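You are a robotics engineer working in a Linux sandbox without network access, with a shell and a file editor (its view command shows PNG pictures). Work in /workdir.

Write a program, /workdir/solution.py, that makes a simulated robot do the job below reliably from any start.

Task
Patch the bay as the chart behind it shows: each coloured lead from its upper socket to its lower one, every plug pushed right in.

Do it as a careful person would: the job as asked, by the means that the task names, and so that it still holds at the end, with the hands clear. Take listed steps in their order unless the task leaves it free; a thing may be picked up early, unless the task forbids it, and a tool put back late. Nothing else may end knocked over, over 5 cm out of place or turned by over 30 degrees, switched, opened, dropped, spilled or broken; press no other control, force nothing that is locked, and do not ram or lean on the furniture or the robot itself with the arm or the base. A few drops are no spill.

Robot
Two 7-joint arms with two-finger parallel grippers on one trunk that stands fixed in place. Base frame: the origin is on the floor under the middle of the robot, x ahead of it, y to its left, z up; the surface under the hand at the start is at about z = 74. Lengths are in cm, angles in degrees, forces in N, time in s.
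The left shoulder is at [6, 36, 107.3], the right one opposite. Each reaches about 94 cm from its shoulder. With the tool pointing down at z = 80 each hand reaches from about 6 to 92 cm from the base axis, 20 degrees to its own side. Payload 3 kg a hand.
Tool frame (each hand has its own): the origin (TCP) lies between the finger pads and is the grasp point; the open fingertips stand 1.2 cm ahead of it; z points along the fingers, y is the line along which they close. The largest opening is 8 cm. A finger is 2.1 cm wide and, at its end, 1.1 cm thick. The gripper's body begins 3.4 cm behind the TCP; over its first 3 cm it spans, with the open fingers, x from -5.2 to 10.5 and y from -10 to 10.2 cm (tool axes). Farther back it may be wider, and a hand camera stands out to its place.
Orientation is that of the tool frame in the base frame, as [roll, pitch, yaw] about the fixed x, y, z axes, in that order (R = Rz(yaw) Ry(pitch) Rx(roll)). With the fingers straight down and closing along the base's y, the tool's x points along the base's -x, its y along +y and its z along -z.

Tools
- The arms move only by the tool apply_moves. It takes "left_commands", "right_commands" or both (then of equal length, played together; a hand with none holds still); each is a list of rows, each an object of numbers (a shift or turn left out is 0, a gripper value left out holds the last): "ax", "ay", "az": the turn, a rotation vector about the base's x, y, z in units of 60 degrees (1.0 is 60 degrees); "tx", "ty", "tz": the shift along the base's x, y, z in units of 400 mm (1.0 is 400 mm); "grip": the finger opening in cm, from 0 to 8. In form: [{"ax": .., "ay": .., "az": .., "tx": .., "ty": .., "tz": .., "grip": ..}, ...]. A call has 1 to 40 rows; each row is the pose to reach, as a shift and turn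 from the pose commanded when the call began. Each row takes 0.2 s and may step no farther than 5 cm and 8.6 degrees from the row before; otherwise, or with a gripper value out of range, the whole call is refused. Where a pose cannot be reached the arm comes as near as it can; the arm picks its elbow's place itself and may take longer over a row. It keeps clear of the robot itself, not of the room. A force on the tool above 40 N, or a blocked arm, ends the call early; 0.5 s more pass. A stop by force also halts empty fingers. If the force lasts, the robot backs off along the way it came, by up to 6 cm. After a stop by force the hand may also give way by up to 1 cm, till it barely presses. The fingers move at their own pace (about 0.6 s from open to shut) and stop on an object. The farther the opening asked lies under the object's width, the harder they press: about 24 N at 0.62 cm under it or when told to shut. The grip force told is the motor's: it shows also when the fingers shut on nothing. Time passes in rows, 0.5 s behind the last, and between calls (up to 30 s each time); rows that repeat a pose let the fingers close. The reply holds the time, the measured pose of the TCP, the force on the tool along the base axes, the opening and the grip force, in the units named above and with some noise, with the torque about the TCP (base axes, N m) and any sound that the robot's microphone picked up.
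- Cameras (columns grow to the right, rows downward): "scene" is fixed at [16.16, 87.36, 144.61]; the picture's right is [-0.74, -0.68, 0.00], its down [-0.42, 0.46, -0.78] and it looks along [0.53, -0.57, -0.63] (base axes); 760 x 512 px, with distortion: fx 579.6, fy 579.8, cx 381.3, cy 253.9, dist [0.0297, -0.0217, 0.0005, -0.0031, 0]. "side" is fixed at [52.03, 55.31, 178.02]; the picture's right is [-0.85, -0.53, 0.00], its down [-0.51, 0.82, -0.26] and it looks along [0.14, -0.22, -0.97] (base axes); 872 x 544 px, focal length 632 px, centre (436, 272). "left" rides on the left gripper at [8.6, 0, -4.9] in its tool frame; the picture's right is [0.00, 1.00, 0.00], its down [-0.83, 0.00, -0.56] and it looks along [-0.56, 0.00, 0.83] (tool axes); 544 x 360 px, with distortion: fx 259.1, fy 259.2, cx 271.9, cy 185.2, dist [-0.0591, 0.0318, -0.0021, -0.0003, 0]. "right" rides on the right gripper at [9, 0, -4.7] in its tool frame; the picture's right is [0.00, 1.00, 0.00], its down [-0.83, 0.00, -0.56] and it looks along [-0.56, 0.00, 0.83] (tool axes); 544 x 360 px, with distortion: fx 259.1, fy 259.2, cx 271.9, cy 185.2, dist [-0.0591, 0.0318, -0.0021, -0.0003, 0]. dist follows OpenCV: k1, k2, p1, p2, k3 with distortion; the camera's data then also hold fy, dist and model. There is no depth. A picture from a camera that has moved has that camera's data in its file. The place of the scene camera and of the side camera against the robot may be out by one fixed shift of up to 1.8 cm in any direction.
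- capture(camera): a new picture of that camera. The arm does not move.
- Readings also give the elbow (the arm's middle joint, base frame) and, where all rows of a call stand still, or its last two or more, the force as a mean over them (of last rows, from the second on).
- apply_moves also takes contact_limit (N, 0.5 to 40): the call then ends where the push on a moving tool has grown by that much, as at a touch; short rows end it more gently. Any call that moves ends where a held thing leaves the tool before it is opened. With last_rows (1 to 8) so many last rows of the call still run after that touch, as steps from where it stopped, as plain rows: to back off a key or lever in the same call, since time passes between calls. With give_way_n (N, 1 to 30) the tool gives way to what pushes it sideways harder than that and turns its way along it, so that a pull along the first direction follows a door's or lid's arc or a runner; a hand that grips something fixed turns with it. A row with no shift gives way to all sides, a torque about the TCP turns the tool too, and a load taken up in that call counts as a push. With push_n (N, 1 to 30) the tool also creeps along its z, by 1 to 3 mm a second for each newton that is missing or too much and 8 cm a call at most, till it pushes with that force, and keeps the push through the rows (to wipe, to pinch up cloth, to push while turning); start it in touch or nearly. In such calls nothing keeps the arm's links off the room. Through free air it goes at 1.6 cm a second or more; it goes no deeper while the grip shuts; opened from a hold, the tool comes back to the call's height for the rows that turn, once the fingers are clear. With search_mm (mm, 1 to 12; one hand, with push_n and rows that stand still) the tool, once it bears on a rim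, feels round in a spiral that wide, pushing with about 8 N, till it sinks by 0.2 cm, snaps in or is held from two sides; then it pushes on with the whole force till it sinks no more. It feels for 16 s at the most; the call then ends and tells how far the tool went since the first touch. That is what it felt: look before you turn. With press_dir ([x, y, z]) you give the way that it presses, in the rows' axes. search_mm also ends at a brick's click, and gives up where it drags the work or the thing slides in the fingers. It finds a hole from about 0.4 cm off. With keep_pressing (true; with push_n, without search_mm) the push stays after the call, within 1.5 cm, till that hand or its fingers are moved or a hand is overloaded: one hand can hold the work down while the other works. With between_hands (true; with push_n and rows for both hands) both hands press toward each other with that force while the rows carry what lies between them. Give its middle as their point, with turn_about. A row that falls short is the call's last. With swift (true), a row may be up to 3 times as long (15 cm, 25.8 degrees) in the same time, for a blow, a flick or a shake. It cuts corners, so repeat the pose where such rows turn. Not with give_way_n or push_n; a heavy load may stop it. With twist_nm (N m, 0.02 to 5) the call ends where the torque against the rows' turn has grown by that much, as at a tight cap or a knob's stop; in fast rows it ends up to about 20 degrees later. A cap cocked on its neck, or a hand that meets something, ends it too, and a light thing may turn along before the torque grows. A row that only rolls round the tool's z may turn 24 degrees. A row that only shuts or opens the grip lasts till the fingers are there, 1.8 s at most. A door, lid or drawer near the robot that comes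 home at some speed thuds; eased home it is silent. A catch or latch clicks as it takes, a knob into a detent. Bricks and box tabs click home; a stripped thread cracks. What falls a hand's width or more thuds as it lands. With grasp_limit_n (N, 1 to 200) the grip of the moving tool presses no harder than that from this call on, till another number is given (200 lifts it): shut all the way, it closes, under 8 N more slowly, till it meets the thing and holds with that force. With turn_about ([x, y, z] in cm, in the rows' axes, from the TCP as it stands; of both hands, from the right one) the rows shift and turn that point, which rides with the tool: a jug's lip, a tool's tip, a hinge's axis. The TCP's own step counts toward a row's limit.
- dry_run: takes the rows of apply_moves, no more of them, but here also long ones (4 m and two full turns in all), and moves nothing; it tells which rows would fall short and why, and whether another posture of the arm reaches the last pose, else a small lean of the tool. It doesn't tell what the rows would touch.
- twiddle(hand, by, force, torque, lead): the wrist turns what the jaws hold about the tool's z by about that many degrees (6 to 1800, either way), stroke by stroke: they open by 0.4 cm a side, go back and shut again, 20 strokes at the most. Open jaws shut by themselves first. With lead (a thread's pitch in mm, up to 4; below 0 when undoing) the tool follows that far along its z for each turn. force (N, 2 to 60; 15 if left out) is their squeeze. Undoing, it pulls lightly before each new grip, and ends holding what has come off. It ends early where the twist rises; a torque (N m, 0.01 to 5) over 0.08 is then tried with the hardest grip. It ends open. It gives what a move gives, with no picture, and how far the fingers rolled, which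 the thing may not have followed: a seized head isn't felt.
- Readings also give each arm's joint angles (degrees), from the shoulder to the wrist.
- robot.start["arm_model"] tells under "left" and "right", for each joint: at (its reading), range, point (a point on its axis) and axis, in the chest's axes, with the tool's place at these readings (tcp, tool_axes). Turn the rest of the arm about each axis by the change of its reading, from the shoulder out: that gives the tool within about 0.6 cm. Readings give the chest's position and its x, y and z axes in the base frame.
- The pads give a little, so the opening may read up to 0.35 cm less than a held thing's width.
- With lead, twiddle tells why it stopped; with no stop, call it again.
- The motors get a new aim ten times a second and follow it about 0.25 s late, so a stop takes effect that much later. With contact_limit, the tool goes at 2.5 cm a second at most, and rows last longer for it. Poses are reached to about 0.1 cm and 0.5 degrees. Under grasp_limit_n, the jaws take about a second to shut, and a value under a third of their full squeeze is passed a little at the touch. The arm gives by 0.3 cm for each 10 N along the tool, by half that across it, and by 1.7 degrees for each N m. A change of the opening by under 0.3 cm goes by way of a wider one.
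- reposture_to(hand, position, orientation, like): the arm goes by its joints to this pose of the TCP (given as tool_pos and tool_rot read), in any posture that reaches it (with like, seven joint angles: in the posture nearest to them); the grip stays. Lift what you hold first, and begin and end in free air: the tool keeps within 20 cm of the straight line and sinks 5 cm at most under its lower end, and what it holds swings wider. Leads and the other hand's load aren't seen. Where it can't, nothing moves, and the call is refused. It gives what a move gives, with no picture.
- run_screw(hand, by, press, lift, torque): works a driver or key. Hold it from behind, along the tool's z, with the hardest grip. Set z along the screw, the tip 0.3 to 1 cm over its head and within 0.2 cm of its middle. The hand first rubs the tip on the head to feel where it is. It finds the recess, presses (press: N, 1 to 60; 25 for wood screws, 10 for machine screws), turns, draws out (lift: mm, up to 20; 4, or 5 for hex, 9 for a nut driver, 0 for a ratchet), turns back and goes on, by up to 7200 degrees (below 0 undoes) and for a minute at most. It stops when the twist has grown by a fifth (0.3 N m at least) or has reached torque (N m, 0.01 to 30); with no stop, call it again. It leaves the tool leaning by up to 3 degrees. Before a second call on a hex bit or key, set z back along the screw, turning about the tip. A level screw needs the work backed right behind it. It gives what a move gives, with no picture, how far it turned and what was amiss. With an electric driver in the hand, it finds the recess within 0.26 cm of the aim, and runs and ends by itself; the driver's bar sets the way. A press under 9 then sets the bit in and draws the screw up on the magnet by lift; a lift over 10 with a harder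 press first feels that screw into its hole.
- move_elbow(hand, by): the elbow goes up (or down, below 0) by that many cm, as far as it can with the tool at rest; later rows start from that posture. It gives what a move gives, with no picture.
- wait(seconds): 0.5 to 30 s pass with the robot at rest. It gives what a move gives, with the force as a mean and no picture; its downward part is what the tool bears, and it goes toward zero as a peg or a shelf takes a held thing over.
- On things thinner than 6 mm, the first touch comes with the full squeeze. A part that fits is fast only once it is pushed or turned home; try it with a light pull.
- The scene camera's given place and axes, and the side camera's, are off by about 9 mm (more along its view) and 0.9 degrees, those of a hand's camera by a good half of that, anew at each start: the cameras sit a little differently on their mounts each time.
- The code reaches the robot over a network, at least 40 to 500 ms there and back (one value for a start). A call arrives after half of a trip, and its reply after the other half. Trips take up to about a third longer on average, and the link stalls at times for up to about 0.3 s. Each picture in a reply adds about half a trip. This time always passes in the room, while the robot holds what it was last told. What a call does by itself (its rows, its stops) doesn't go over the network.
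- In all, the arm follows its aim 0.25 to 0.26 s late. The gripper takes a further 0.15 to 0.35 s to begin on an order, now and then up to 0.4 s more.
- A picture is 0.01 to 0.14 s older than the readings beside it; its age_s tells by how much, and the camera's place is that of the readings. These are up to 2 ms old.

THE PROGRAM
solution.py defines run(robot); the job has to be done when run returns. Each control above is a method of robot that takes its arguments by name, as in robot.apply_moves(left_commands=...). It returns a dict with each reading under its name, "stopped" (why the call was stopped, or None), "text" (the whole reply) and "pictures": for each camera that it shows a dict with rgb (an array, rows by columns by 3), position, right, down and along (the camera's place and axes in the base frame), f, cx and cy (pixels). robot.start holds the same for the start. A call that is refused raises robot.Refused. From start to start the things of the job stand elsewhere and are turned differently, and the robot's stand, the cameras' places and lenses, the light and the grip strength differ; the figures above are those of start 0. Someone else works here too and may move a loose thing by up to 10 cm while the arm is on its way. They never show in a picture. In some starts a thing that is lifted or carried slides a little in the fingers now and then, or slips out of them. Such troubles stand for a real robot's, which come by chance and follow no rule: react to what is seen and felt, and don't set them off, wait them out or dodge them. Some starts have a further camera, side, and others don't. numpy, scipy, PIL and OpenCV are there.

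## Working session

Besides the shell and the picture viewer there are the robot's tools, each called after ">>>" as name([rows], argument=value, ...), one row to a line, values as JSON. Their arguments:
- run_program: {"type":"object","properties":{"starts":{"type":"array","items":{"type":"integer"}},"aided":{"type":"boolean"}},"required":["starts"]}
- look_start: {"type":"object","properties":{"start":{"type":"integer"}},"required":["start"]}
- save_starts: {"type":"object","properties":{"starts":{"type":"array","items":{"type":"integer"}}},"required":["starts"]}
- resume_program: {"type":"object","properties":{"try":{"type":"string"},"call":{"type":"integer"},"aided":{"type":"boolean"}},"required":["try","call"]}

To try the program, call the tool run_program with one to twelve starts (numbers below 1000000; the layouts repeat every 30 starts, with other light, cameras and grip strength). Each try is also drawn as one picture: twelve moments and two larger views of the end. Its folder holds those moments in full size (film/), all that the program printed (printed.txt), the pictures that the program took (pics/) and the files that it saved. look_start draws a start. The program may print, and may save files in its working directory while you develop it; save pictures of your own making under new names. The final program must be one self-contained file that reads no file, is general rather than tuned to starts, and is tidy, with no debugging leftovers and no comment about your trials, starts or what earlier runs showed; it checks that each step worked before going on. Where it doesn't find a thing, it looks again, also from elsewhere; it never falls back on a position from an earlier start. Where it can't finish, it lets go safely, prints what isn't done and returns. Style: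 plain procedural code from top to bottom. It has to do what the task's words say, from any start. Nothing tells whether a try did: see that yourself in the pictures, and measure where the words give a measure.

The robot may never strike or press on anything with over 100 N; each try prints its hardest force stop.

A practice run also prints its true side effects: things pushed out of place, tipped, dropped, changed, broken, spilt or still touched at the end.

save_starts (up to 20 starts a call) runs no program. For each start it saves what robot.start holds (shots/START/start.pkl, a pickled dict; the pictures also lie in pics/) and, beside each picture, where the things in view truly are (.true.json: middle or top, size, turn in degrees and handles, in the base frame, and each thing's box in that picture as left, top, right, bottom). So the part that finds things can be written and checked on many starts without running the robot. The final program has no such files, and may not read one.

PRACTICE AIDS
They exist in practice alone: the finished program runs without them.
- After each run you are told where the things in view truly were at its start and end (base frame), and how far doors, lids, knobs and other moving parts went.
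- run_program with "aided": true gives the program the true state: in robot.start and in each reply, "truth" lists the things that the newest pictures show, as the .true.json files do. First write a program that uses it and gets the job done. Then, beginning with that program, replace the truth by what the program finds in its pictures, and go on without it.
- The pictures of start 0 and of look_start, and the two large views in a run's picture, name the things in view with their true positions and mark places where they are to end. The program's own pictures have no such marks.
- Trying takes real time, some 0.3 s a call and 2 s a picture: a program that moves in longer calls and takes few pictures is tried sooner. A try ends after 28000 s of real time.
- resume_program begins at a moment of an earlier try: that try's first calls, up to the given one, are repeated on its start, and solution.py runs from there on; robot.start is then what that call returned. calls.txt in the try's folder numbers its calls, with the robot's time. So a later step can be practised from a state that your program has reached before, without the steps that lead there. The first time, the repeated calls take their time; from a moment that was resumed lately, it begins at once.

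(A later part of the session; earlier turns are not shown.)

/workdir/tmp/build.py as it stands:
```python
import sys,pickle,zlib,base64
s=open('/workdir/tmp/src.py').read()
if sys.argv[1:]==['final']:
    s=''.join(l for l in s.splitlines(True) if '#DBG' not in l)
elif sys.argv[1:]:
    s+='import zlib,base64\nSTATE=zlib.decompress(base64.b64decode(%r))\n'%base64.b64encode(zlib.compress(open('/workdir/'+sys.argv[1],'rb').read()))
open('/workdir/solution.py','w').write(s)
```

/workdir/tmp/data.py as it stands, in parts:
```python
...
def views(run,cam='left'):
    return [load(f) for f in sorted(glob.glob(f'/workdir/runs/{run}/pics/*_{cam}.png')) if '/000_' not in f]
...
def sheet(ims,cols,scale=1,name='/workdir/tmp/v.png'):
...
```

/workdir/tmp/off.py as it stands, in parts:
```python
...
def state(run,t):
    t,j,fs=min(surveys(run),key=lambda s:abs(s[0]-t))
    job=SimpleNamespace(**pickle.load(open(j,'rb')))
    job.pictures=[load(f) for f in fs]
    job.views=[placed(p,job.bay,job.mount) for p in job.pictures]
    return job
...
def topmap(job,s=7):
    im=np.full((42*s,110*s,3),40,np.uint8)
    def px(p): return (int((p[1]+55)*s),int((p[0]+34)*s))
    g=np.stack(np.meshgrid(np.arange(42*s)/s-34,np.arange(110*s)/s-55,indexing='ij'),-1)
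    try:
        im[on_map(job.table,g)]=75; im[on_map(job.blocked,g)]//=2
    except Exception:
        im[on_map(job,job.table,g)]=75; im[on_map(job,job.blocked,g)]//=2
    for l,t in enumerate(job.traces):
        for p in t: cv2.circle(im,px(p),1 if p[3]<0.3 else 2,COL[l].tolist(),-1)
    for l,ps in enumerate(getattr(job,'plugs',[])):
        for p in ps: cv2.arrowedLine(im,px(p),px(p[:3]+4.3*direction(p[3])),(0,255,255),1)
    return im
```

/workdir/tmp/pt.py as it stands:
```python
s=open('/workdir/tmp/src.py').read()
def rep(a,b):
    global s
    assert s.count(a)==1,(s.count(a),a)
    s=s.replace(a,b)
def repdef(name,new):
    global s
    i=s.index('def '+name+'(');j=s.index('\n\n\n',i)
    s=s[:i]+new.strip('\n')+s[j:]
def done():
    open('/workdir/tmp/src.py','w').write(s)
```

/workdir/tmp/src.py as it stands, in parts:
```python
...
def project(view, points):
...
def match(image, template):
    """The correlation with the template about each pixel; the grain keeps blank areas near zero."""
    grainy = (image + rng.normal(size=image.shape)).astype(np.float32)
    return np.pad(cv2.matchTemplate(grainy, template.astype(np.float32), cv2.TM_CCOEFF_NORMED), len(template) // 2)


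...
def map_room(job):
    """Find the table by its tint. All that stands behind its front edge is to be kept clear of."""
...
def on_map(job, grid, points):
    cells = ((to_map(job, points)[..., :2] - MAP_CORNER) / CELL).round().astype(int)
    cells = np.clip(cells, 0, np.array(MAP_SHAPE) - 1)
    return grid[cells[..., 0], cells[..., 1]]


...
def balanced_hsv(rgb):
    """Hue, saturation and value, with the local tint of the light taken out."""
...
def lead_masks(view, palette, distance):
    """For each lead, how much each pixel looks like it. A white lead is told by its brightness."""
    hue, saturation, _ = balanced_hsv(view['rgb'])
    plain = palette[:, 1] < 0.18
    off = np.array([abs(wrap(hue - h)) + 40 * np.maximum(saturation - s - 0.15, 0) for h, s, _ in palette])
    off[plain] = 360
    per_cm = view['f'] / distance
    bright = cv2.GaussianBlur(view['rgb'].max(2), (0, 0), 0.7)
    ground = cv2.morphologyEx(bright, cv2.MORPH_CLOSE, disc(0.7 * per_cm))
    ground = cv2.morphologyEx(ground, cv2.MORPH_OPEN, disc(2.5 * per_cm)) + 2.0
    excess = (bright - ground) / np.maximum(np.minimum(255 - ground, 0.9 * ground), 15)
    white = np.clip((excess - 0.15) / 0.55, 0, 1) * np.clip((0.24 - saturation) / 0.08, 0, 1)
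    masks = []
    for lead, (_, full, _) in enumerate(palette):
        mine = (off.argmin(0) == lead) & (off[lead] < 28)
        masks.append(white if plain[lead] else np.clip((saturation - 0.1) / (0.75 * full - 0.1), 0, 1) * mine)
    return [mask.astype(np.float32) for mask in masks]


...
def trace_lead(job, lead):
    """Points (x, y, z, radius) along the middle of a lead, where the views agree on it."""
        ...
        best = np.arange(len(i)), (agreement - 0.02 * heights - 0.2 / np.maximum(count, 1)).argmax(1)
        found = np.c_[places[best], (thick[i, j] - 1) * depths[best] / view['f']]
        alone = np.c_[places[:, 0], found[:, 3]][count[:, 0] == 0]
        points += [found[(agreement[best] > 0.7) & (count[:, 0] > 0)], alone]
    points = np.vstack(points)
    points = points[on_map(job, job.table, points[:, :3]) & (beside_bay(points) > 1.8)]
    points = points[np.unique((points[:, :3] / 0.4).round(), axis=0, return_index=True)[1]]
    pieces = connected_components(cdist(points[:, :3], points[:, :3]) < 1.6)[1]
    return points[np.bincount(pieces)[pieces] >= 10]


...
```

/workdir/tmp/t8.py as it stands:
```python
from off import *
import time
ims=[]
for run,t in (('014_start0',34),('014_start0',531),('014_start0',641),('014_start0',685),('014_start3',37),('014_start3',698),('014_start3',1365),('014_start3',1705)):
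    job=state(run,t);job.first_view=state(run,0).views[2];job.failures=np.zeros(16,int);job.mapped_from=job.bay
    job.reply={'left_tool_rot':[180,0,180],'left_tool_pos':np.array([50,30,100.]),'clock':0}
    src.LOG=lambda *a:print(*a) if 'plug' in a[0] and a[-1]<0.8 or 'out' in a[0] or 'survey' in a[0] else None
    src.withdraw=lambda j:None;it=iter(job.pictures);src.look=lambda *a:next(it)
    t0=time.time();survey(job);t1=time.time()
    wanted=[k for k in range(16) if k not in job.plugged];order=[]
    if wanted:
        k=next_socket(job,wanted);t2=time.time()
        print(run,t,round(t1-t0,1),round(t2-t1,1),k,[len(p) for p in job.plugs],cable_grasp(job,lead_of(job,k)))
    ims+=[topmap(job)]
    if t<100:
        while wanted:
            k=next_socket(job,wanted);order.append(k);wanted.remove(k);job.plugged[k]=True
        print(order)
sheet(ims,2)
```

```bash
cd /workdir/tmp && python3 - <<'E'
s=open('off.py').read()
s=s.replace("""    try:
        im[on_map(job.table,g)]=75; im[on_map(job.blocked,g)]//=2
    except Exception:
        im[on_map(job,job.table,g)]=75; im[on_map(job,job.blocked,g)]//=2
""","""    g=np.dstack([g,0*g[...,0]])
    im[on_map(job,job.table,g)]=75; im[on_map(job,job.blocked,g)]//=2
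""")
open('off.py','w').write(s)
E
python3 t8.py | cut -c1-100
```

```text
survey 0 unseen [] emptied set() [177, 223, 215, 187, 139, 165, 126, 109]
   plug 1 [ -6.66 -19.2    0.69   4.33   0.98] 0.88 0.79
   plug 6 [-7.61 -6.51  0.74 -1.03  0.23] 0.78 0.63
   plug 7 [-7.5  10.73  0.72 -0.61  4.74] 0.62 0.67
   plug 7 [-7.48 15.03  0.73 -1.35  4.38] 0.4 0.67
014_start0 34 6.9 0.2 4 [2, 2, 2, 2, 2, 2, 2, 2] namespace(cost=np.float64(3.43638078660094), pose=a
[4, 0, 1, 9, 3, 2, 8, 10, 11, 7, 5, 12, 6, 13, 14, 15]
survey 0 unseen [] emptied set() [83, 236, 139, 147, 140, 167, 171, 139]
   plug 0 [-17.63   5.56   1.23 327.31  -0.04] 0.48 0.48
   plug 7 [-7.57 15.04  0.71 -1.66  5.65] 0.63 0.66
   plug 7 [-7.52 10.78  0.73 -1.8  -0.02] 0.57 0.61
014_start0 531 5.5 0.1 5 [0, 2, 0, 0, 2, 2, 1, 2] namespace(cost=np.float64(3.4985239945104727), pos
survey 0 unseen [] emptied set() [88, 227, 124, 149, 145, 170, 168, 169]
   plug 7 [-7.7  20.96  0.68 -3.26  0.04] 0.78 0.77
   plug 7 [-7.7  20.96  0.69 -3.35  0.13] 0.73 0.77
014_start0 641 5.9 0.0 9 [0, 1, 0, 0, 2, 2, 1, 1] namespace(cost=np.float64(4.563640356560587), pose
survey 0 unseen [] emptied set() [88, 128, 130, 143, 149, 178, 190, 151]
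   plug 1 [ -0.63  46.63   0.95 307.    -1.55] 0.47 0.37
   plug 1 [ -0.58  46.5    1.1  129.31  -1.27] 0.43 0.35
   plug 1 [  1.81  43.71   1.35 312.7   -0.31] 0.35 0.39
   plug 1 [  1.08  43.01   2.27 310.87   0.98] 0.34 0.38
   plug 6 [-15.5    2.48   0.67  93.7   -0.03] 0.92 0.79
   plug 7 [ -6.19  13.5    0.69 324.56   1.3 ] 0.46 0.59
014_start0 685 6.1 0.0 9 [0, 0, 0, 0, 2, 2, 1, 2] namespace(cost=np.float64(5.02260788695872), pose=
survey 0 unseen [] emptied set() [147, 212, 153, 173, 144, 173, 146, 191]
   plug 4 [-17.59  24.8    0.56 181.71   4.78] 0.33 0.45
   plug 6 [-7.47 -6.55  0.72 -0.14 -0.04] 0.92 0.71
   plug 6 [-7.49 -2.22  0.8  -0.17 -0.03] 0.91 0.73
014_start3 37 7.2 0.2 4 [2, 2, 2, 2, 1, 2, 2, 2] namespace(cost=np.float64(3.437588580489016), pose=
[4, 0, 1, 9, 3, 2, 8, 10, 11, 7, 5, 12, 6, 13, 14, 15]
survey 0 unseen [] emptied set() [103, 237, 126, 131, 127, 166, 176, 138]
   plug 6 [-18.99  -1.22   0.71 102.84  -0.32] 0.91 0.79
014_start3 698 4.5 0.0 9 [0, 1, 0, 0, 2, 2, 1, 0] namespace(cost=np.float64(4.406351734158122), pose
survey 0 unseen [] emptied set() [125, 182, 138, 66, 148, 176, 136, 134]
   out 1 0.2 0.45 0.43
014_start3 1365 2.9 0.0 13 [0, 0, 0, 0, 0, 1, 1, 0] namespace(cost=np.float64(3.471175713077555), po
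survey 0 unseen [] emptied set() [134, 201, 149, 64, 143, 141, 142, 147]
   out 3 0.0 0.45 0.45
   out 1 0.3 0.4 0.38
   out 0 0.0 0.49 0.49
014_start3 1705 2.6 0.0 14 [0, 0, 0, 0, 0, 0, 1, 0] namespace(cost=np.float64(3.4741091384430782), p
```

```bash
cd /workdir/tmp && cat > t9.py <<'E'
from off import *
ims=[]
for run,t,lead,P in (('014_start3',37,4,(-6.2,28.3,0.7)),('014_start0',34,7,(-7.5,13,0.7)),('014_start0',34,6,(-7.5,-4.3,0.7))):
    job=state(run,t)
    vs=sorted(job.views,key=lambda v:abs(v['position'][1]-P[1]))[:3]
    for v in vs:
        m=lead_masks(v,job.palette,33)[lead];u,w=project(v,np.array(P)).astype(int)
        for im in (v['rgb'],m*255):
            ims.append(cv2.resize(im[max(w-35,0):w+35,max(u-35,0):u+35],None,fx=4,fy=4,interpolation=cv2.INTER_NEAREST))
sheet(ims,6)
E
python3 t9.py
```

```text
(no output)
```

View /workdir/tmp/v.png

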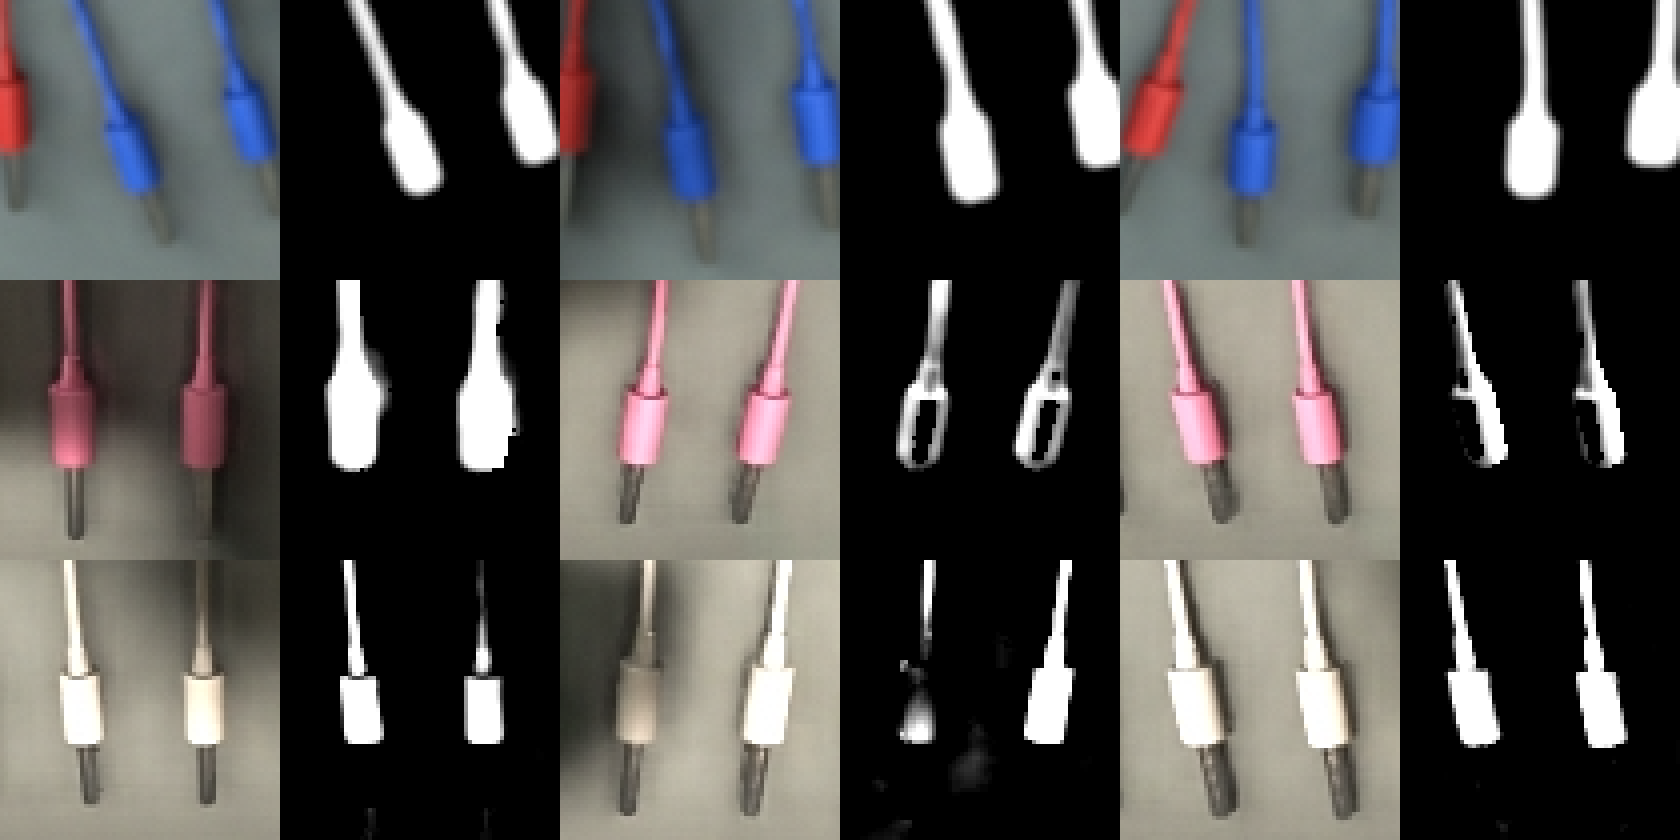

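```bash
cd /workdir/tmp && cat > t10.py <<'E'
from off import *
job=state('014_start0',34)
print(job.palette)
for v in job.views[:3]:
    u,w=project(v,np.array((-7.5,10.7,0.9))).astype(int)
    h,s,val=balanced_hsv(v['rgb'])
    print(v['rgb'][w,u-7:u+8].tolist());print(h[w,u-7:u+8].round());print(s[w,u-7:u+8])
job=state('014_start3',37);job.mapped_from=job.bay
masks=[lead_masks(v,job.palette,33) for v in job.views];job.maps=[list(zip(job.views,m)) for m in zip(*masks)]
map_room(job);t=trace_lead(job,4);print(t[(t[:,0]>-10)&(t[:,1]<30)])
E
python3 t10.py
```

```text
[[  1.81   0.77 196.1 ]
 [ 27.14   0.87 231.48]
 [ 51.34   0.87 232.94]
 [128.86   0.64 153.59]
 [223.93   0.74 203.74]
 [273.01   0.62 177.15]
 [  0.     0.   229.35]
 [331.2    0.4  234.6 ]]
[[174, 166, 150], [175, 163, 149], [179, 153, 148], [230, 187, 196], [255, 207, 229], [255, 208, 235], [255, 212, 238], [255, 208, 234], [255, 190, 216], [254, 170, 196], [251, 151, 177], [240, 136, 160], [195, 106, 123], [113, 52, 62], [76, 42, 44]]
[101. 359. 322. 303. 288. 280. 278. 285. 307. 323. 331. 335. 338. 342. 347.]
[0.01 0.02 0.08 0.12 0.15 0.17 0.17 0.17 0.2  0.27 0.34 0.38 0.41 0.44 0.37]
[[83, 76, 69], [85, 72, 66], [96, 67, 67], [131, 79, 85], [159, 87, 99], [166, 86, 101], [168, 88, 101], [169, 91, 103], [163, 87, 99], [152, 78, 90], [139, 69, 80], [128, 65, 75], [107, 56, 62], [80, 47, 49], [69, 51, 49]]
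[320. 339. 339. 338. 337. 337. 338. 338. 339. 339. 339. 340. 342. 343. 343.]
[0.03 0.1  0.23 0.33 0.38 0.41 0.41 0.4  0.4  0.42 0.43 0.42 0.39 0.32 0.18]
[[152, 141, 129], [154, 127, 121], [172, 117, 122], [234, 155, 172], [255, 172, 197], [255, 187, 214], [255, 197, 224], [255, 210, 237], [255, 213, 240], [255, 205, 232], [255, 191, 218], [248, 172, 195], [225, 158, 170], [178, 139, 136], [170, 153, 141]]
[352. 342. 336. 330. 322. 309. 293. 278. 274. 284. 303. 319. 329. 338. 355.]
[0.03 0.12 0.24 0.27 0.25 0.21 0.18 0.17 0.17 0.17 0.18 0.23 0.22 0.15 0.05]
[[-9.76 26.57  0.39  0.12]
 [-9.78 26.58  0.63  0.24]
 [-9.7  26.7   0.27  0.12]
 [-9.78 26.71  0.63  0.24]
 [-9.21 26.83  0.51  0.18]
 [-9.1  26.93  0.63  0.24]
 [-8.74 26.96  0.51  0.18]
 [-8.96 26.95  0.63  0.24]
 [-8.7  27.    0.63  0.25]
 [-8.27 27.08  0.51  0.18]
 [-8.46 27.1   0.75  0.24]
 [-8.14 27.19  0.63  0.24]]
```

```bash
cd /workdir/tmp && cat > p3.py <<'E'
from pt import *
repdef('balanced_hsv','''
def hue_and_saturation(rgb):
    """The colours with the local tint of the light taken out; overexposed pixels keep their own hue."""
    smooth = cv2.GaussianBlur(rgb.astype(np.float32), (0, 0), 0.7)
    log = np.log(smooth + 6)
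    tint = log - log.mean(2, keepdims=True)
    grey = np.exp(-((tint - np.median(tint, (0, 1))) ** 2).sum(2) / 0.03) + 1e-6
    local = cv2.GaussianBlur(tint * grey[..., None], (0, 0), 10) / cv2.GaussianBlur(grey, (0, 0), 10)[..., None]
    balanced = np.exp(log - np.clip(local, -0.25, 0.25)).astype(np.float32)
    hue, saturation, _ = cv2.split(cv2.cvtColor(balanced, cv2.COLOR_RGB2HSV))
    own_hue, own_saturation, value = cv2.split(cv2.cvtColor(smooth, cv2.COLOR_RGB2HSV))
    return (np.where(value > 246, own_hue, hue),
            np.where(value > 246, np.minimum(1.6 * np.minimum(saturation, own_saturation), 1), saturation))
''')
rep("hue, saturation, _ = balanced_hsv(view['rgb'])","hue, saturation = hue_and_saturation(view['rgb'])")
rep("return points[np.bincount(pieces)[pieces] >= 10]","return points[(np.bincount(pieces)[pieces] >= 10) | (points[:, 3] > 0.45)]")
done()
E
python3 p3.py && python3 t8.py | cut -c1-100 | grep -v survey; python3 t9.py; cd .. && python3 tmp/build.py
```

```text
   plug 6 [-7.61 -6.51  0.74 -1.03  0.23] 0.78 0.63
   plug 7 [-7.51 10.73  0.64 -0.43 -0.06] 0.87 0.79
014_start0 34 9.5 0.3 4 [2, 2, 2, 2, 2, 2, 2, 2] namespace(cost=np.float64(3.4389171994958025), pose
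[4, 0, 1, 9, 3, 2, 8, 10, 11, 7, 5, 12, 6, 13, 14, 15]
   plug 0 [-17.63   5.56   1.23 327.31  -0.04] 0.48 0.48
   plug 7 [-7.51 10.77  0.7  -1.6  -0.07] 0.68 0.65
014_start0 531 6.9 0.1 5 [0, 2, 0, 0, 2, 2, 1, 2] namespace(cost=np.float64(3.4985239945104727), pos
   plug 7 [ -9.32  13.39   1.07 348.59 -11.18] 0.69 0.64
014_start0 641 6.7 0.0 9 [0, 1, 0, 0, 2, 2, 1, 2] namespace(cost=np.float64(4.5575953792124055), pos
   plug 1 [ -0.67  46.64   0.95 305.45   0.1 ] 0.47 0.37
   plug 1 [-5.49 14.06  2.65  5.2  -0.  ] 0.46 0.38
   plug 1 [ -0.34  46.92   0.76 127.46  -1.36] 0.43 0.35
   plug 1 [  1.85  43.77   1.26 315.13  -2.32] 0.35 0.39
   plug 1 [  1.25  43.16   2.08 311.21   1.13] 0.34 0.39
   plug 1 [  1.36  43.28   1.91 311.56   0.61] 0.33 0.39
   plug 6 [-15.5    2.48   0.67  93.61  -0.22] 0.92 0.79
   plug 7 [ -6.31  13.49   0.7  322.34   0.33] 0.53 0.65
014_start0 685 7.5 0.0 9 [0, 0, 0, 0, 2, 2, 1, 2] namespace(cost=np.float64(5.017130007013265), pose
   plug 6 [-7.46 -6.55  0.72 -0.19 -0.04] 0.92 0.71
   plug 6 [-7.5  -2.22  0.8  -0.17 -0.05] 0.91 0.72
014_start3 37 9.3 0.3 4 [2, 2, 2, 2, 2, 2, 2, 2] namespace(cost=np.float64(3.437395379471085), pose=
[4, 0, 1, 9, 3, 2, 8, 10, 11, 7, 5, 12, 6, 13, 14, 15]
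014_start3 698 5.6 0.0 9 [0, 1, 0, 0, 2, 2, 1, 0] namespace(cost=np.float64(4.405926941977347), pose
   out 1 0.2 0.45 0.43
014_start3 1365 4.1 0.0 13 [0, 0, 0, 0, 0, 1, 1, 0] namespace(cost=np.float64(3.470271909949135), po
   out 3 0.0 0.45 0.45
   out 1 0.3 0.4 0.38
   out 0 0.0 0.49 0.49
014_start3 1705 3.7 0.0 14 [0, 0, 0, 0, 0, 0, 1, 0] namespace(cost=np.float64(3.4746180557970225), p
```

View /workdir/tmp/v.png

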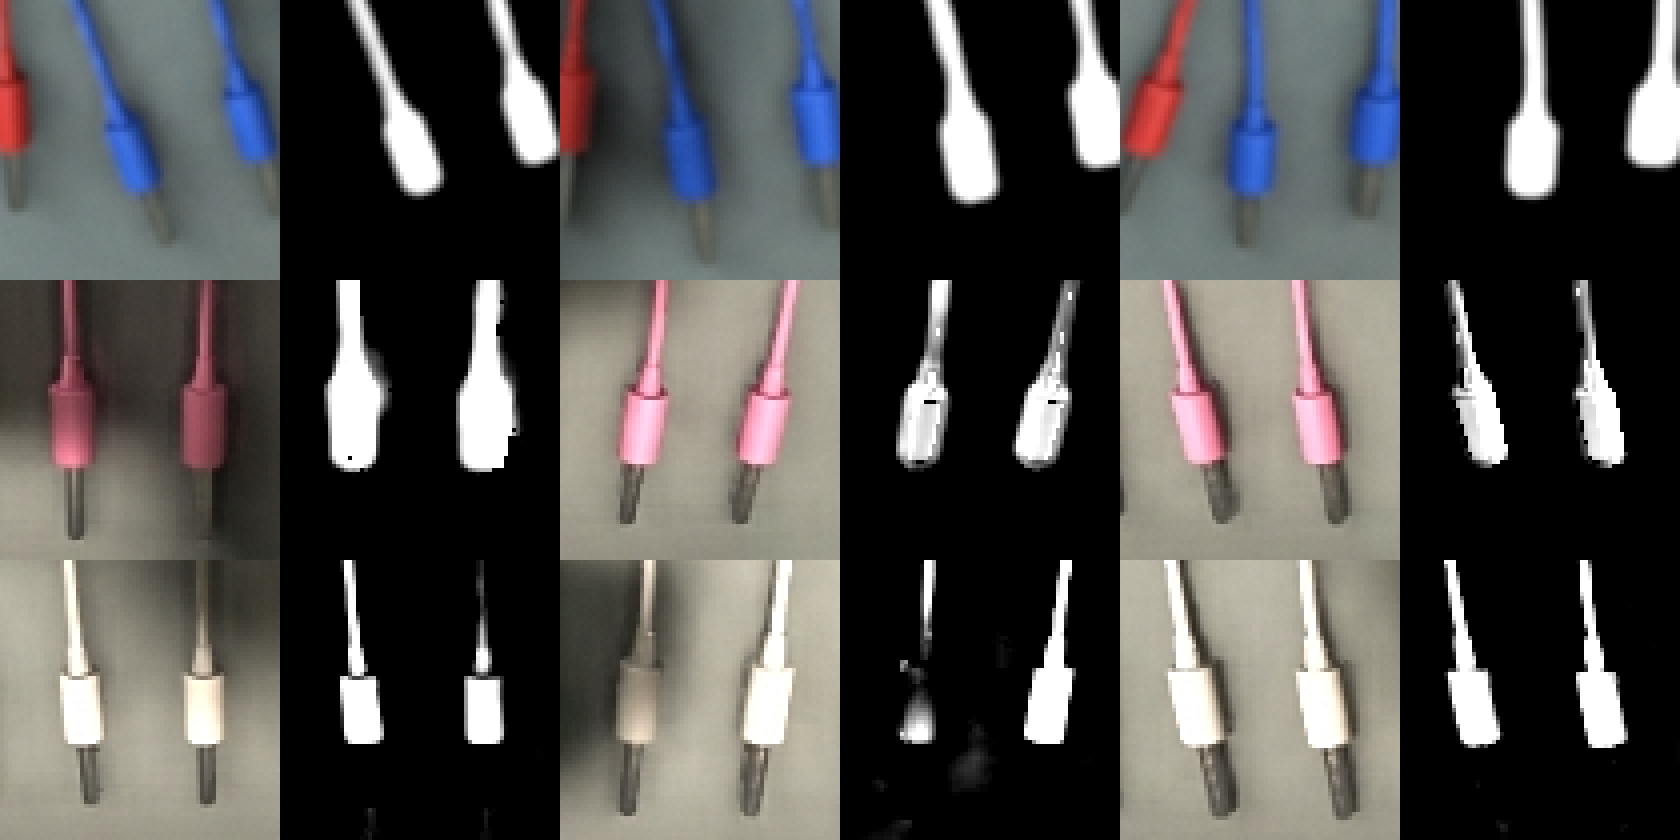

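>>> run_program(starts=[0,12,14,19,21,26])

```text
start 0: the program ran to its end; ended at 1346 s after 549 calls; force stops 0; side effects: none; picture: runs/015_start0/film.png
truly, at the start (base frame, cm): red patch lead middle [72.9, 61.9, 74.3]; red plug middle [82.2, 64.5, 74.7], turned -87.0 degrees; red plug middle [82.4, 60.2, 74.7], turned -87.0 degrees; orange patch lead middle [68.1, 13.4, 74.3]; orange plug middle [77.3, 16.2, 74.7], turned -86.0 degrees; orange plug middle [77.6, 11.9, 74.7], turned -86.0 degrees; yellow patch lead middle [67.0, 39.7, 74.3]; yellow plug middle [76.5, 41.8, 74.7], turned -90.0 degrees; yellow plug middle [76.5, 37.5, 74.7], turned -90.0 degrees; green patch lead middle [67.0, 22.4, 74.3]; green plug middle [76.5, 24.6, 74.7], turned -90.0 degrees; green plug middle [76.5, 20.3, 74.7], turned -90.0 degrees; blue patch lead middle [63.3, 71.4, 74.3]; blue plug middle [72.9, 71.2, 74.7], turned -104.0 degrees; blue plug middle [71.9, 67.1, 74.7], turned -104.0 degrees; purple patch lead middle [66.2, 0.5, 74.3]
truly, at the end (base frame, cm): red patch lead middle [73.9, 46.2, 77.0]; red plug middle [82.8, 50.1, 81.0], turned -90.0 degrees; red plug middle [82.8, 41.7, 76.8], turned -90.0 degrees; orange patch lead middle [74.5, 47.7, 76.6]; orange plug middle [82.8, 45.9, 81.0], turned -90.0 degrees; orange plug middle [82.8, 50.0, 76.8], turned -90.0 degrees; yellow patch lead middle [73.8, 39.7, 77.3]; yellow plug middle [82.8, 41.7, 81.0], turned 88.0 degrees; yellow plug middle [82.8, 37.5, 76.8], turned -90.0 degrees; green patch lead middle [74.1, 41.0, 76.7]; green plug middle [82.8, 45.9, 76.8], turned -90.0 degrees; green plug middle [82.8, 37.5, 81.0], turned -90.0 degrees; blue patch lead middle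 [74.4, 29.7, 77.2]; blue plug middle [82.8, 29.1, 76.8], turned -90.0 degrees; blue plug middle [82.8, 33.2, 81.0], turned -90.0 degrees; purple patch lead middle [74.0, 26.8, 77.3]
miss 10 629.5
miss 15 1220.0
miss 15 1252.6
The bay is patched as the chart shows.

start 12: the program ran to its end; ended at 1388 s after 565 calls; force stops 0; side effects: none; picture: runs/015_start12/film.png
truly, at the start (base frame, cm): red patch lead middle [67.0, 56.9, 74.5]; red plug middle [76.4, 59.0, 74.7], turned -90.0 degrees; red plug middle [76.5, 54.7, 74.7], turned -90.0 degrees; orange patch lead middle [69.6, 11.5, 74.5]; orange plug middle [78.9, 14.4, 74.7], turned -84.0 degrees; orange plug middle [79.2, 9.8, 74.7], turned -89.0 degrees; yellow patch lead middle [67.0, 39.7, 74.3]; yellow plug middle [76.5, 41.8, 74.7], turned -90.0 degrees; yellow plug middle [76.5, 37.5, 74.7], turned -90.0 degrees; green patch lead middle [65.9, 22.6, 74.3]; green plug middle [75.2, 25.3, 74.7], turned -87.0 degrees; green plug middle [75.4, 21.0, 74.7], turned -87.0 degrees; blue patch lead middle [67.7, 62.9, 74.5]; blue plug middle [74.0, 70.5, 74.7], turned -51.0 degrees; blue plug middle [76.3, 66.9, 74.7], turned -53.0 degrees; purple patch lead middle [75.7, 7.0, 74.3]
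truly, at the end (base frame, cm): red patch lead middle [73.7, 46.2, 77.6]; red plug middle [82.8, 50.1, 81.0], turned -90.0 degrees; red plug middle [82.8, 41.7, 76.8], turned -90.0 degrees; orange patch lead middle [74.0, 47.2, 76.7]; orange plug middle [82.8, 50.1, 76.8], turned -90.0 degrees; orange plug middle [82.8, 45.9, 81.0], turned -90.0 degrees; yellow patch lead middle [73.9, 40.0, 76.9]; yellow plug middle [82.8, 41.7, 81.0], turned -90.0 degrees; yellow plug middle [82.8, 37.5, 76.8], turned -90.0 degrees; green patch lead middle [73.8, 41.5, 77.2]; green plug middle [82.8, 45.9, 76.8], turned -90.0 degrees; green plug middle [82.8, 37.5, 81.0], turned -90.0 degrees; blue patch lead middle [73.7, 31.3, 77.2]; blue plug middle [82.8, 33.3, 81.0], turned -90.0 degrees; blue plug middle [82.8, 29.1, 76.8], turned -90.0 degrees; purple patch lead middle [73.7, 27.6, 77.3]
miss 12 926.6
miss 12 972.0
miss 15 1302.6
The bay is patched as the chart shows.

start 14: the program ran to its end; ended at 1519 s after 595 calls; force stops 0; side effects: none; picture: runs/015_start14/film.png
truly, at the start (base frame, cm): red patch lead middle [75.3, 63.7, 74.3]; red plug middle [84.7, 65.7, 74.7], turned -91.0 degrees; red plug middle [84.7, 61.4, 74.7], turned -91.0 degrees; orange patch lead middle [67.2, 12.8, 74.4]; orange plug middle [76.4, 16.3, 74.7], turned -79.0 degrees; orange plug middle [76.7, 11.9, 74.7], turned -84.0 degrees; yellow patch lead middle [67.0, 39.7, 74.3]; yellow plug middle [76.5, 41.8, 74.7], turned -90.0 degrees; yellow plug middle [76.5, 37.5, 74.7], turned -90.0 degrees; green patch lead middle [67.0, 22.4, 74.3]; green plug middle [76.5, 24.6, 74.7], turned -90.0 degrees; green plug middle [76.5, 20.3, 74.7], turned -90.0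 degrees; blue patch lead middle [65.6, 70.0, 74.3]; blue plug middle [75.2, 71.3, 74.7], turned -95.0 degrees; blue plug middle [74.8, 67.0, 74.7], turned -95.0 degrees; purple patch lead middle [74.8, 10.1, 74.9]
truly, at the end (base frame, cm): red patch lead middle [73.8, 46.1, 77.4]; red plug middle [82.8, 50.1, 81.0], turned -90.0 degrees; red plug middle [82.8, 41.7, 76.8], turned -90.0 degrees; orange patch lead middle [74.1, 46.9, 76.5]; orange plug middle [82.8, 50.1, 76.8], turned -90.0 degrees; orange plug middle [82.8, 45.9, 81.0], turned -90.0 degrees; yellow patch lead middle [74.3, 39.9, 77.5]; yellow plug middle [82.8, 37.5, 76.8], turned -90.0 degrees; yellow plug middle [82.8, 41.7, 81.0], turned -90.0 degrees; green patch lead middle [74.2, 41.3, 77.4]; green plug middle [82.8, 37.5, 81.0], turned -90.0 degrees; green plug middle [82.8, 45.8, 76.8], turned -90.0 degrees; blue patch lead middle [73.7, 31.6, 77.2]; blue plug middle [82.8, 33.3, 81.0], turned -90.0 degrees; blue plug middle [82.8, 29.1, 76.8], turned -90.0 degrees; purple patch lead middle [73.7, 27.7, 77.3]
miss 2 560.5
miss 6 1080.9
miss 6 1119.7
miss 6 1176.3
miss 15 1434.2
The bay is patched as the chart shows.

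start 19: the program ran to its end; ended at 895 s after 334 calls; force stops 0; side effects: none; picture: runs/015_start19/film.png
truly, at the start (base frame, cm): red patch lead middle [73.9, 61.7, 74.3]; red plug middle [83.4, 63.6, 74.7], turned -112.0 degrees; red plug middle [81.9, 59.6, 74.7], turned -112.0 degrees; orange patch lead middle [69.3, 14.4, 74.3]; orange plug middle [79.0, 14.0, 74.7], turned -105.0 degrees; orange plug middle [77.9, 9.9, 74.7], turned -105.0 degrees; yellow patch lead middle [67.1, 39.7, 74.3]; yellow plug middle [76.5, 41.8, 74.7], turned -90.0 degrees; yellow plug middle [76.5, 37.5, 74.7], turned -90.0 degrees; green patch lead middle [65.8, 24.5, 74.3]; green plug middle [75.5, 25.5, 74.7], turned -97.0 degrees; green plug middle [74.9, 21.2, 74.7], turned -97.0 degrees; blue patch lead middle [64.7, 64.0, 74.3]; blue plug middle [73.6, 67.8, 74.7], turned -79.0 degrees; blue plug middle [74.4, 63.6, 74.7], turned -79.0 degrees; purple patch lead middle [66.5, 8.7, 74.3]
truly, at the end (base frame, cm): red patch lead middle [73.9, 61.7, 74.3]; red plug middle [83.4, 63.6, 74.7], turned -112.0 degrees; red plug middle [81.9, 59.6, 74.7], turned -112.0 degrees; orange patch lead middle [73.5, 50.0, 76.1]; orange plug middle [82.8, 50.0, 76.8], turned -90.0 degrees; orange plug middle [80.6, 45.6, 79.9], turned -60.0 degrees; yellow patch lead middle [66.6, 39.4, 74.3]; yellow plug middle [76.7, 39.3, 74.7], turned -98.0 degrees; yellow plug middle [75.0, 37.1, 74.7], turned -89.0 degrees; green patch lead middle [69.6, 49.6, 74.9]; green plug middle [63.3, 62.4, 75.1], turned 20.0 degrees; green plug middle [82.8, 45.8, 76.8], turned -90.0 degrees; blue patch lead middle [64.7, 64.0, 74.3]; blue plug middle [73.6,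 67.8, 74.7], turned -80.0 degrees; blue plug middle [74.4, 63.6, 74.7], turned -79.0 degrees; purple patch lead middle [66.5, 8.7, 74.3]
miss 9 379.6
miss 9 460.8
miss 9 541.4
miss 9 619.1
miss 9 674.0
miss 9 729.0
miss 9 803.8
miss 9 879.9
Not done: the lower socket 3 from the left has no plug pushed right in.
Not done: the lower socket 4 from the left has no plug pushed right in.
Not done: the lower socket 6 from the left has no plug pushed right in.
Not done: the lower socket 7 from the left has no plug pushed right in.
Not done: the lower socket 8 from the left has no plug pushed right in.
Not done: the upper socket 1 from the left has no plug pushed right in.
Not done: the upper socket 2 from the left has no plug pushed right in.
Not done: the upper socket 3 from the left has no plug pushed right in.
Not done: the upper socket 4 from the left has no plug pushed right in.
Not done: the upper socket 5 from the left has no plug pushed right in.
Not done: the upper socket 6 from the left has no plug pushed right in.
Not done: the upper socket 7 from the left has no plug pushed right in.
Not done: the upper socket 8 from the left has no plug pushed right in.

start 21: the program ran to its end; ended at 1529 s after 537 calls; force stops 0; side effects: none; picture: runs/015_start21/film.png
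truly, at the start (base frame, cm): red patch lead middle [67.0, 56.9, 74.3]; red plug middle [76.5, 59.0, 74.7], turned -90.0 degrees; red plug middle [76.5, 54.7, 74.7], turned -90.0 degrees; orange patch lead middle [73.1, 19.7, 74.8]; orange plug middle [80.3, 14.6, 74.8], turned 65.0 degrees; orange plug middle [78.9, 12.3, 74.7], turned 29.0 degrees; yellow patch lead middle [67.0, 39.7, 74.3]; yellow plug middle [76.5, 41.8, 74.7], turned -90.0 degrees; yellow plug middle [76.5, 37.5, 74.7], turned -90.0 degrees; green patch lead middle [67.2, 21.3, 74.4]; green plug middle [76.5, 24.4, 74.7], turned -83.0 degrees; green plug middle [76.5, 21.2, 74.7], turned -78.0 degrees; blue patch lead middle [70.2, 63.4, 74.3]; blue plug middle [78.0, 69.2, 74.7], turned -66.0 degrees; blue plug middle [79.7, 65.3, 74.7], turned -66.0 degrees; purple patch lead middle [64.0, 7.2, 74.3]
truly, at the end (base frame, cm): red patch lead middle [70.0, 44.8, 74.8]; red plug middle [65.1, 57.6, 74.7], turned 15.0 degrees; red plug middle [82.8, 41.7, 76.8], turned -90.0 degrees; orange patch lead middle [66.4, 12.0, 74.8]; orange plug middle [72.6, 17.3, 74.7], turned 141.0 degrees; orange plug middle [75.9, 12.7, 74.7], turned 83.0 degrees; yellow patch lead middle [73.8, 40.0, 76.9]; yellow plug middle [82.8, 41.7, 81.0], turned -90.0 degrees; yellow plug middle [82.8, 37.4, 76.8], turned -90.0 degrees; green patch lead middle [74.1, 41.4, 76.7]; green plug middle [82.8, 45.9, 76.8], turned -90.0 degrees; green plug middle [82.8, 37.4, 81.0], turned -90.0 degrees; blue patch lead middle [73.8, 31.4, 77.1]; blue plug middle [82.8, 33.3, 81.0], turned -90.0 degrees; blue plug middle [82.8, 29.0, 76.8], turned -90.0 degrees; purple patch lead middle [74.0, 27.2, 77.5]
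miss 11 454.9
miss 12 914.3
miss 14 1204.1
miss 15 1245.7
miss 0 1456.6
miss 0 1511.0
Not done: the lower socket 1 from the left has no plug pushed right in.
Not done: the upper socket 1 from the left has no plug pushed right in.
Not done: the upper socket 2 from the left has no plug pushed right in.

start 26: the program ran to its end; ended at 916 s after 398 calls; force stops 0; side effects: none; picture: runs/015_start26/film.png
truly, at the start (base frame, cm): red patch lead middle [67.1, 56.8, 74.3]; red plug middle [76.5, 59.0, 74.7], turned -90.0 degrees; red plug middle [76.5, 54.7, 74.7], turned -90.0 degrees; orange patch lead middle [67.0, 13.9, 74.3]; orange plug middle [76.5, 16.0, 74.7], turned -90.0 degrees; orange plug middle [76.5, 11.7, 74.7], turned -90.0 degrees; yellow patch lead middle [67.1, 39.7, 74.3]; yellow plug middle [76.5, 41.8, 74.7], turned -90.0 degrees; yellow plug middle [76.5, 37.5, 74.7], turned -90.0 degrees; green patch lead middle [67.1, 22.4, 74.3]; green plug middle [76.5, 24.6, 74.7], turned -90.0 degrees; green plug middle [76.5, 20.3, 74.7], turned -90.0 degrees; blue patch lead middle [60.7, 71.7, 74.3]; blue plug middle [70.0, 69.0, 74.7], turned -119.0 degrees; blue plug middle [67.9, 65.3, 74.7], turned -119.0 degrees; purple patch lead middle [62.1, 0.8, 74.3]
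truly, at the end (base frame, cm): red patch lead middle [73.8, 46.1, 77.4]; red plug middle [82.8, 50.0, 81.0], turned -90.0 degrees; red plug middle [82.8, 41.6, 76.8], turned -90.0 degrees; orange patch lead middle [74.0, 47.1, 76.8]; orange plug middle [82.8, 50.0, 76.8], turned -90.0 degrees; orange plug middle [82.8, 45.8, 81.0], turned -90.0 degrees; yellow patch lead middle [71.0, 37.6, 75.2]; yellow plug middle [66.8, 47.8, 74.8], turned 35.0 degrees; yellow plug middle [82.8, 37.4, 76.8], turned -90.0 degrees; green patch lead middle [73.8, 41.5, 77.2]; green plug middle [82.8, 45.8, 76.8], turned -90.0 degrees; green plug middle [82.8, 37.4, 81.0], turned -90.0 degrees; blue patch lead middle [60.7, 71.7, 74.3]; blue plug middle [70.0, 69.0, 74.7], turned -119.0 degrees; blue plug middle [67.9, 65.3, 74.7], turned -119.0 degrees; purple patch lead middle [62.1, 0.8, 74.3]
miss 10 586.5
miss 10 683.2
miss 10 715.3
miss 10 753.1
miss 10 787.6
miss 10 823.2
miss 10 856.7
miss 10 901.5
Not done: the lower socket 6 from the left has no plug pushed right in.
Not done: the lower socket 7 from the left has no plug pushed right in.
Not done: the lower socket 8 from the left has no plug pushed right in.
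Not done: the upper socket 3 from the left has no plug pushed right in.
Not done: the upper socket 5 from the left has no plug pushed right in.
Not done: the upper socket 6 from the left has no plug pushed right in.
Not done: the upper socket 7 from the left has no plug pushed right in.
Not done: the upper socket 8 from the left has no plug pushed right in.
```

```bash
cd /workdir; for r in runs/015_*; do echo $r $(ls -l --time-style=+%T $r/job0[0-4]*.pkl $r/log.txt | awk '{print $6}'); done; cat > tmp/sm.sh <<'E'
#!/bin/bash
# one line per step
python3 - "$@" <<'P'
import sys,re
for run in sys.argv[1:]:
    print('==',run);cur=''
    for l in open(f'/workdir/runs/{run}/log.txt'):
        l=re.sub(r' +',' ',l.strip()).replace('[ ','[').replace(' ]',']')
        if l.startswith('STEP'): p=l.split();cur=f'{p[1]} s{p[3]} l{p[5]}'+(' half' if p[-1]!='[]' else '')
        elif l.startswith('close cable'): cur+=' CC'+l.split()[2]
        elif l.startswith('close'): p=re.findall(r'-?\d+\.?\d*',l);cur+=f' at({float(p[0]):.0f},{float(p[1]):.0f},{float(p[2]):.1f},{float(p[3]):.0f},{float(p[4]):.0f}) {p[-1]}'
        elif l.startswith('cable'): cur+=' cable'+(' None' if 'None' in l else '')
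        elif l.startswith('park'): cur+=' park'
        elif l.startswith('pin'): p=re.findall(r'-?\d+\.?\d*',l);cur+=f' pin({p[0]},{p[1]},{p[2]})'
        elif l.startswith('home'): p=l.split();cur+=f' home {p[2]}'+('s' if p[3]=='True' else '')
        elif 'start_pin fill' in l: cur+=' SEARCH'
        elif l.startswith('short of'): cur+=' SHORT'
        elif 'stopped' in l and not ('cl17' in l or "limit': 17" in l or "limit': 24" in l): cur+=' STOP@'+l.split()[0]
        elif l.startswith('RESULT'): print(cur,'' if 'True' in l else '  <<<<<')
        if re.match(r'\d',l) and 'pop' in l: cur+=' POP'
P
E
chmod +x tmp/sm.sh; tmp/sm.sh 015_start0 015_start12 015_start14
```

```text
runs/015_start0 13:12:21 13:47:23
runs/015_start12 13:12:22 13:47:40
runs/015_start14 13:12:23 13:49:16
runs/015_start19 13:12:24 13:31:36
runs/015_start21 13:12:43 13:45:31
runs/015_start26 13:12:40 13:32:36
== 015_start0
35.3 s4 l7 at(-8,11,0.7,1,0) 0.85 pin(1.65,0.01,-0.06) home 0.06s 
113.4 s0 l1 at(-6,-24,0.7,6,0) 0.92 pin(1.62,-0.02,-0.) home 0.07s 
202.3 s1 l3 at(-8,-11,0.7,-2,-0) 0.94 pin(1.67,0.02,0.03) home 0.07s 
279.6 s9 l1 at(-20,30,0.8,97,0) 0.96 STOP@322.8 SEARCH pin(1.59,-0.03,0.03) home 0.07s 
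355.2 s3 l2 at(-8,2,0.7,-2,0) 0.91 STOP@412.8 SEARCH pin(2.15,-0.08,0.14) home 0.05s 
452.8 s2 l0 at(-2,25,0.7,1,2) 0.93 STOP@511.9 SEARCH pin(2.09,-0.1,0.04) home 0.08s 
552.4 s8 l0 at(-19,22,0.7,96,-0) 0.94 pin(1.51,0.04,-0.1) home 0.03s 
610.6 s10 l2 at(-17,16,0.9,89,-1) 0.93 STOP@628.6   <<<<<
643.4 s11 l3 cable at(-19,-5,0.7,-113,-0) 0.89 STOP@677.7 SEARCH pin(2.18,0.09,0.12) home 0.07s 
720.3 s10 l2 at(-17,16,1.0,117,-8) 0.9 STOP@740.4 STOP@755.5 SEARCH pin(1.59,0.,0.21) home 0.06s 
781.9 s7 l6 at(-8,-7,0.7,1,-1) 0.47 STOP@832.9 pin(1.34,0.01,0.04) home 0.06s 
854.7 s5 l4 at(-11,36,0.7,-12,-0) 0.96 STOP@920.0 pin(1.31,-0.02,0.04) home 0.07s 
942.2 s12 l4 at(-17,-21,0.8,-86,-1) 0.91 pin(1.61,0.01,0.) home 0.05s 
1002.7 s6 l5 at(-9,-31,0.7,14,-0) 0.96 pin(1.64,-0.04,0.03) home 0.04s 
1081.6 s13 l5 at(-18,-25,0.7,-98,0) 0.91 STOP@1121.5 pin(1.3,-0.01,0.05) home 0.05s 
1143.9 s14 l6 at(-18,-0,0.8,98,-0) 0.88 STOP@1175.8 SEARCH pin(1.9,0.03,-0.3) home 0.04s 
1204.2 s15 l7 cable CC0.97 STOP@1219.0   <<<<<
1234.2 s15 l7 cable None at(-15,12,0.7,78,-3) 0.93   <<<<<
1266.9 s15 l7 at(-17,12,0.8,98,-0) 0.93 STOP@1306.3 SEARCH pin(2.64,0.07,0.) home 0.05s 
== 015_start12
32.1 s4 l7 at(-8,11,0.7,-1,1) 0.94 STOP@88.5 SEARCH pin(2.28,-0.25,0.1) home -0.02s 
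129.0 s0 l1 at(-5,-21,0.7,6,0) 0.88 STOP@188.1 SEARCH pin(1.8,-0.01,-0.09) home -0.01s 
214.1 s1 l3 at(-9,-10,0.7,3,-0) 0.91 STOP@265.8 SEARCH pin(2.32,-0.13,0.11) home -0.04s 
309.9 s9 l1 at(-20,0,0.8,-105,-1) 0.91 STOP@347.3 SEARCH pin(2.71,-0.04,0.03) home -0.05s 
385.1 s3 l2 at(-8,2,0.7,-1,0) 0.93 pin(1.7,-0.03,-0.01) home -0.02s 
462.3 s2 l0 at(-8,19,0.7,-1,1) 0.96 STOP@518.3 pin(1.31,-0.06,-0.01) home -0.04s 
539.5 s8 l0 at(-18,22,0.8,99,-0) 0.93 STOP@575.7 pin(1.32,-0.05,0.02) home -0.03s 
596.2 s10 l2 at(-20,16,0.9,107,-3) 0.93 STOP@629.8 SEARCH pin(2.08,-0.05,0.11) home -0.03s 
655.0 s11 l3 at(-20,-7,1.1,-113,-0) 0.93 STOP@687.6 SEARCH pin(2.4,-0.13,0.07) home -0.06s 
729.3 s7 l6 at(-7,-7,0.5,-2,-9) 0.59 STOP@784.9 SEARCH pin(1.46,-0.03,-0.39) home -0.06s 
812.5 s5 l4 at(-6,31,0.7,61,0) 0.96 STOP@870.4 pin(1.47,-0.06,0.02) home 1.07 SHORT home -0.07s 
894.2 s12 l4 cable CC0.95 STOP@913.0 park STOP@919.4   <<<<<
940.4 s12 l4 cable CC0.95 STOP@957.6 park   <<<<<
986.2 s12 l4 at(-20,5,0.7,114,-2) 0.95 STOP@1019.4 pin(1.45,-0.07,-0.03) home 0.87 home -0.07s 
1043.7 s6 l5 at(1,-32,0.7,-13,0) 0.89 STOP@1108.8 SEARCH pin(2.26,-0.17,0.12) home -0.07s 
1148.8 s13 l5 at(-18,4,0.8,97,-0) 0.92 pin(1.59,-0.06,-0.02) home -0.03s 
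1202.7 s14 l6 at(-17,-25,0.7,-78,0) 0.71 STOP@1237.1 SEARCH pin(2.56,-0.08,-0.12) home -0.07s 
1273.6 s15 l7 cable CC0.99 park   <<<<<
1316.5 s15 l7 at(-19,10,0.8,101,0) 0.93 STOP@1354.0 SEARCH pin(2.68,-0.13,-0.06) home -0.07s 
== 015_start14
38.6 s4 l7 at(-8,11,0.7,-1,1) 0.97 STOP@98.7 pin(1.38,-0.01,-0.02) home 0.09s 
123.2 s1 l3 at(-7,-15,0.6,-1,-0) 0.96 STOP@189.7 pin(1.31,-0.11,-0.04) home 0.11s 
213.3 s0 l1 at(-8,-19,0.8,11,0) 0.83 STOP@271.4 SEARCH pin(2.02,-0.08,0.14) home 0.14s 
313.9 s9 l1 at(-19,-1,1.2,-102,-1) 0.92 STOP@353.0 SEARCH pin(1.76,-0.04,0.19) home 0.1s 
385.5 s3 l2 at(-8,6,0.7,-2,2) 0.91 pin(1.74,-0.06,0.01) home 0.1s 
469.2 s2 l0 at(1,26,0.7,-2,3) 0.89 STOP@531.2 SEARCH pin(1.81,-0.16,0.14) home -0.24   <<<<<
574.7 s2 l0 half home 0.1s 
619.3 s8 l0 cable at(-18,21,0.9,98,-0) 0.93 STOP@653.9 SEARCH pin(1.81,0.01,0.18) home 0.11s 
682.7 s10 l2 at(-18,-13,0.7,-97,-0) 0.88 STOP@721.3 SEARCH pin(2.04,-0.1,0.01) home 0.09s 
756.6 s11 l3 at(-18,25,0.8,104,0) 0.91 STOP@798.0 SEARCH pin(2.28,-0.09,0.01) home 0.07s 
832.9 s7 l6 at(-7,-7,0.6,-2,-5) 0.62 STOP@889.8 pin(1.52,-0.05,-0.06) home 0.07s 
913.4 s5 l4 at(-9,32,0.7,-7,0) 0.96 STOP@971.8 pin(1.36,-0.04,-0.03) home 0.08s 
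996.1 s12 l4 at(-18,8,0.7,96,-0) 0.94 STOP@1030.7 pin(1.34,-0.02,-0.03) home 0.09s 
1055.9 s6 l5 cable at(-4,-32,0.7,-75,0) 0.88 STOP@1080.0   <<<<<
1096.0 s6 l5 cable at(-4,-32,0.7,-75,0) 0.86 STOP@1118.8   <<<<<
1134.8 s6 l5 cable CC0.92 park   <<<<<
1189.9 s6 l5 at(-9,-36,0.7,-24,-0) 0.96 STOP@1255.4 pin(1.36,-0.,0.04) home 0.09s 
1278.9 s13 l5 at(-18,4,0.9,100,-1) 0.94 STOP@1312.8 SEARCH pin(1.9,-0.06,0.18) home 0.1s 
1339.6 s14 l6 at(-19,-26,0.8,-104,-0) 0.73 pin(1.63,-0.02,-0.03) home 0.07s 
1403.0 s15 l7 cable CC0.97 STOP@1419.3 park   <<<<<
1450.3 s15 l7 at(-19,10,0.9,101,-0) 0.91 STOP@1490.5 SEARCH pin(1.93,-0.02,0.19) home 0.08s 
```

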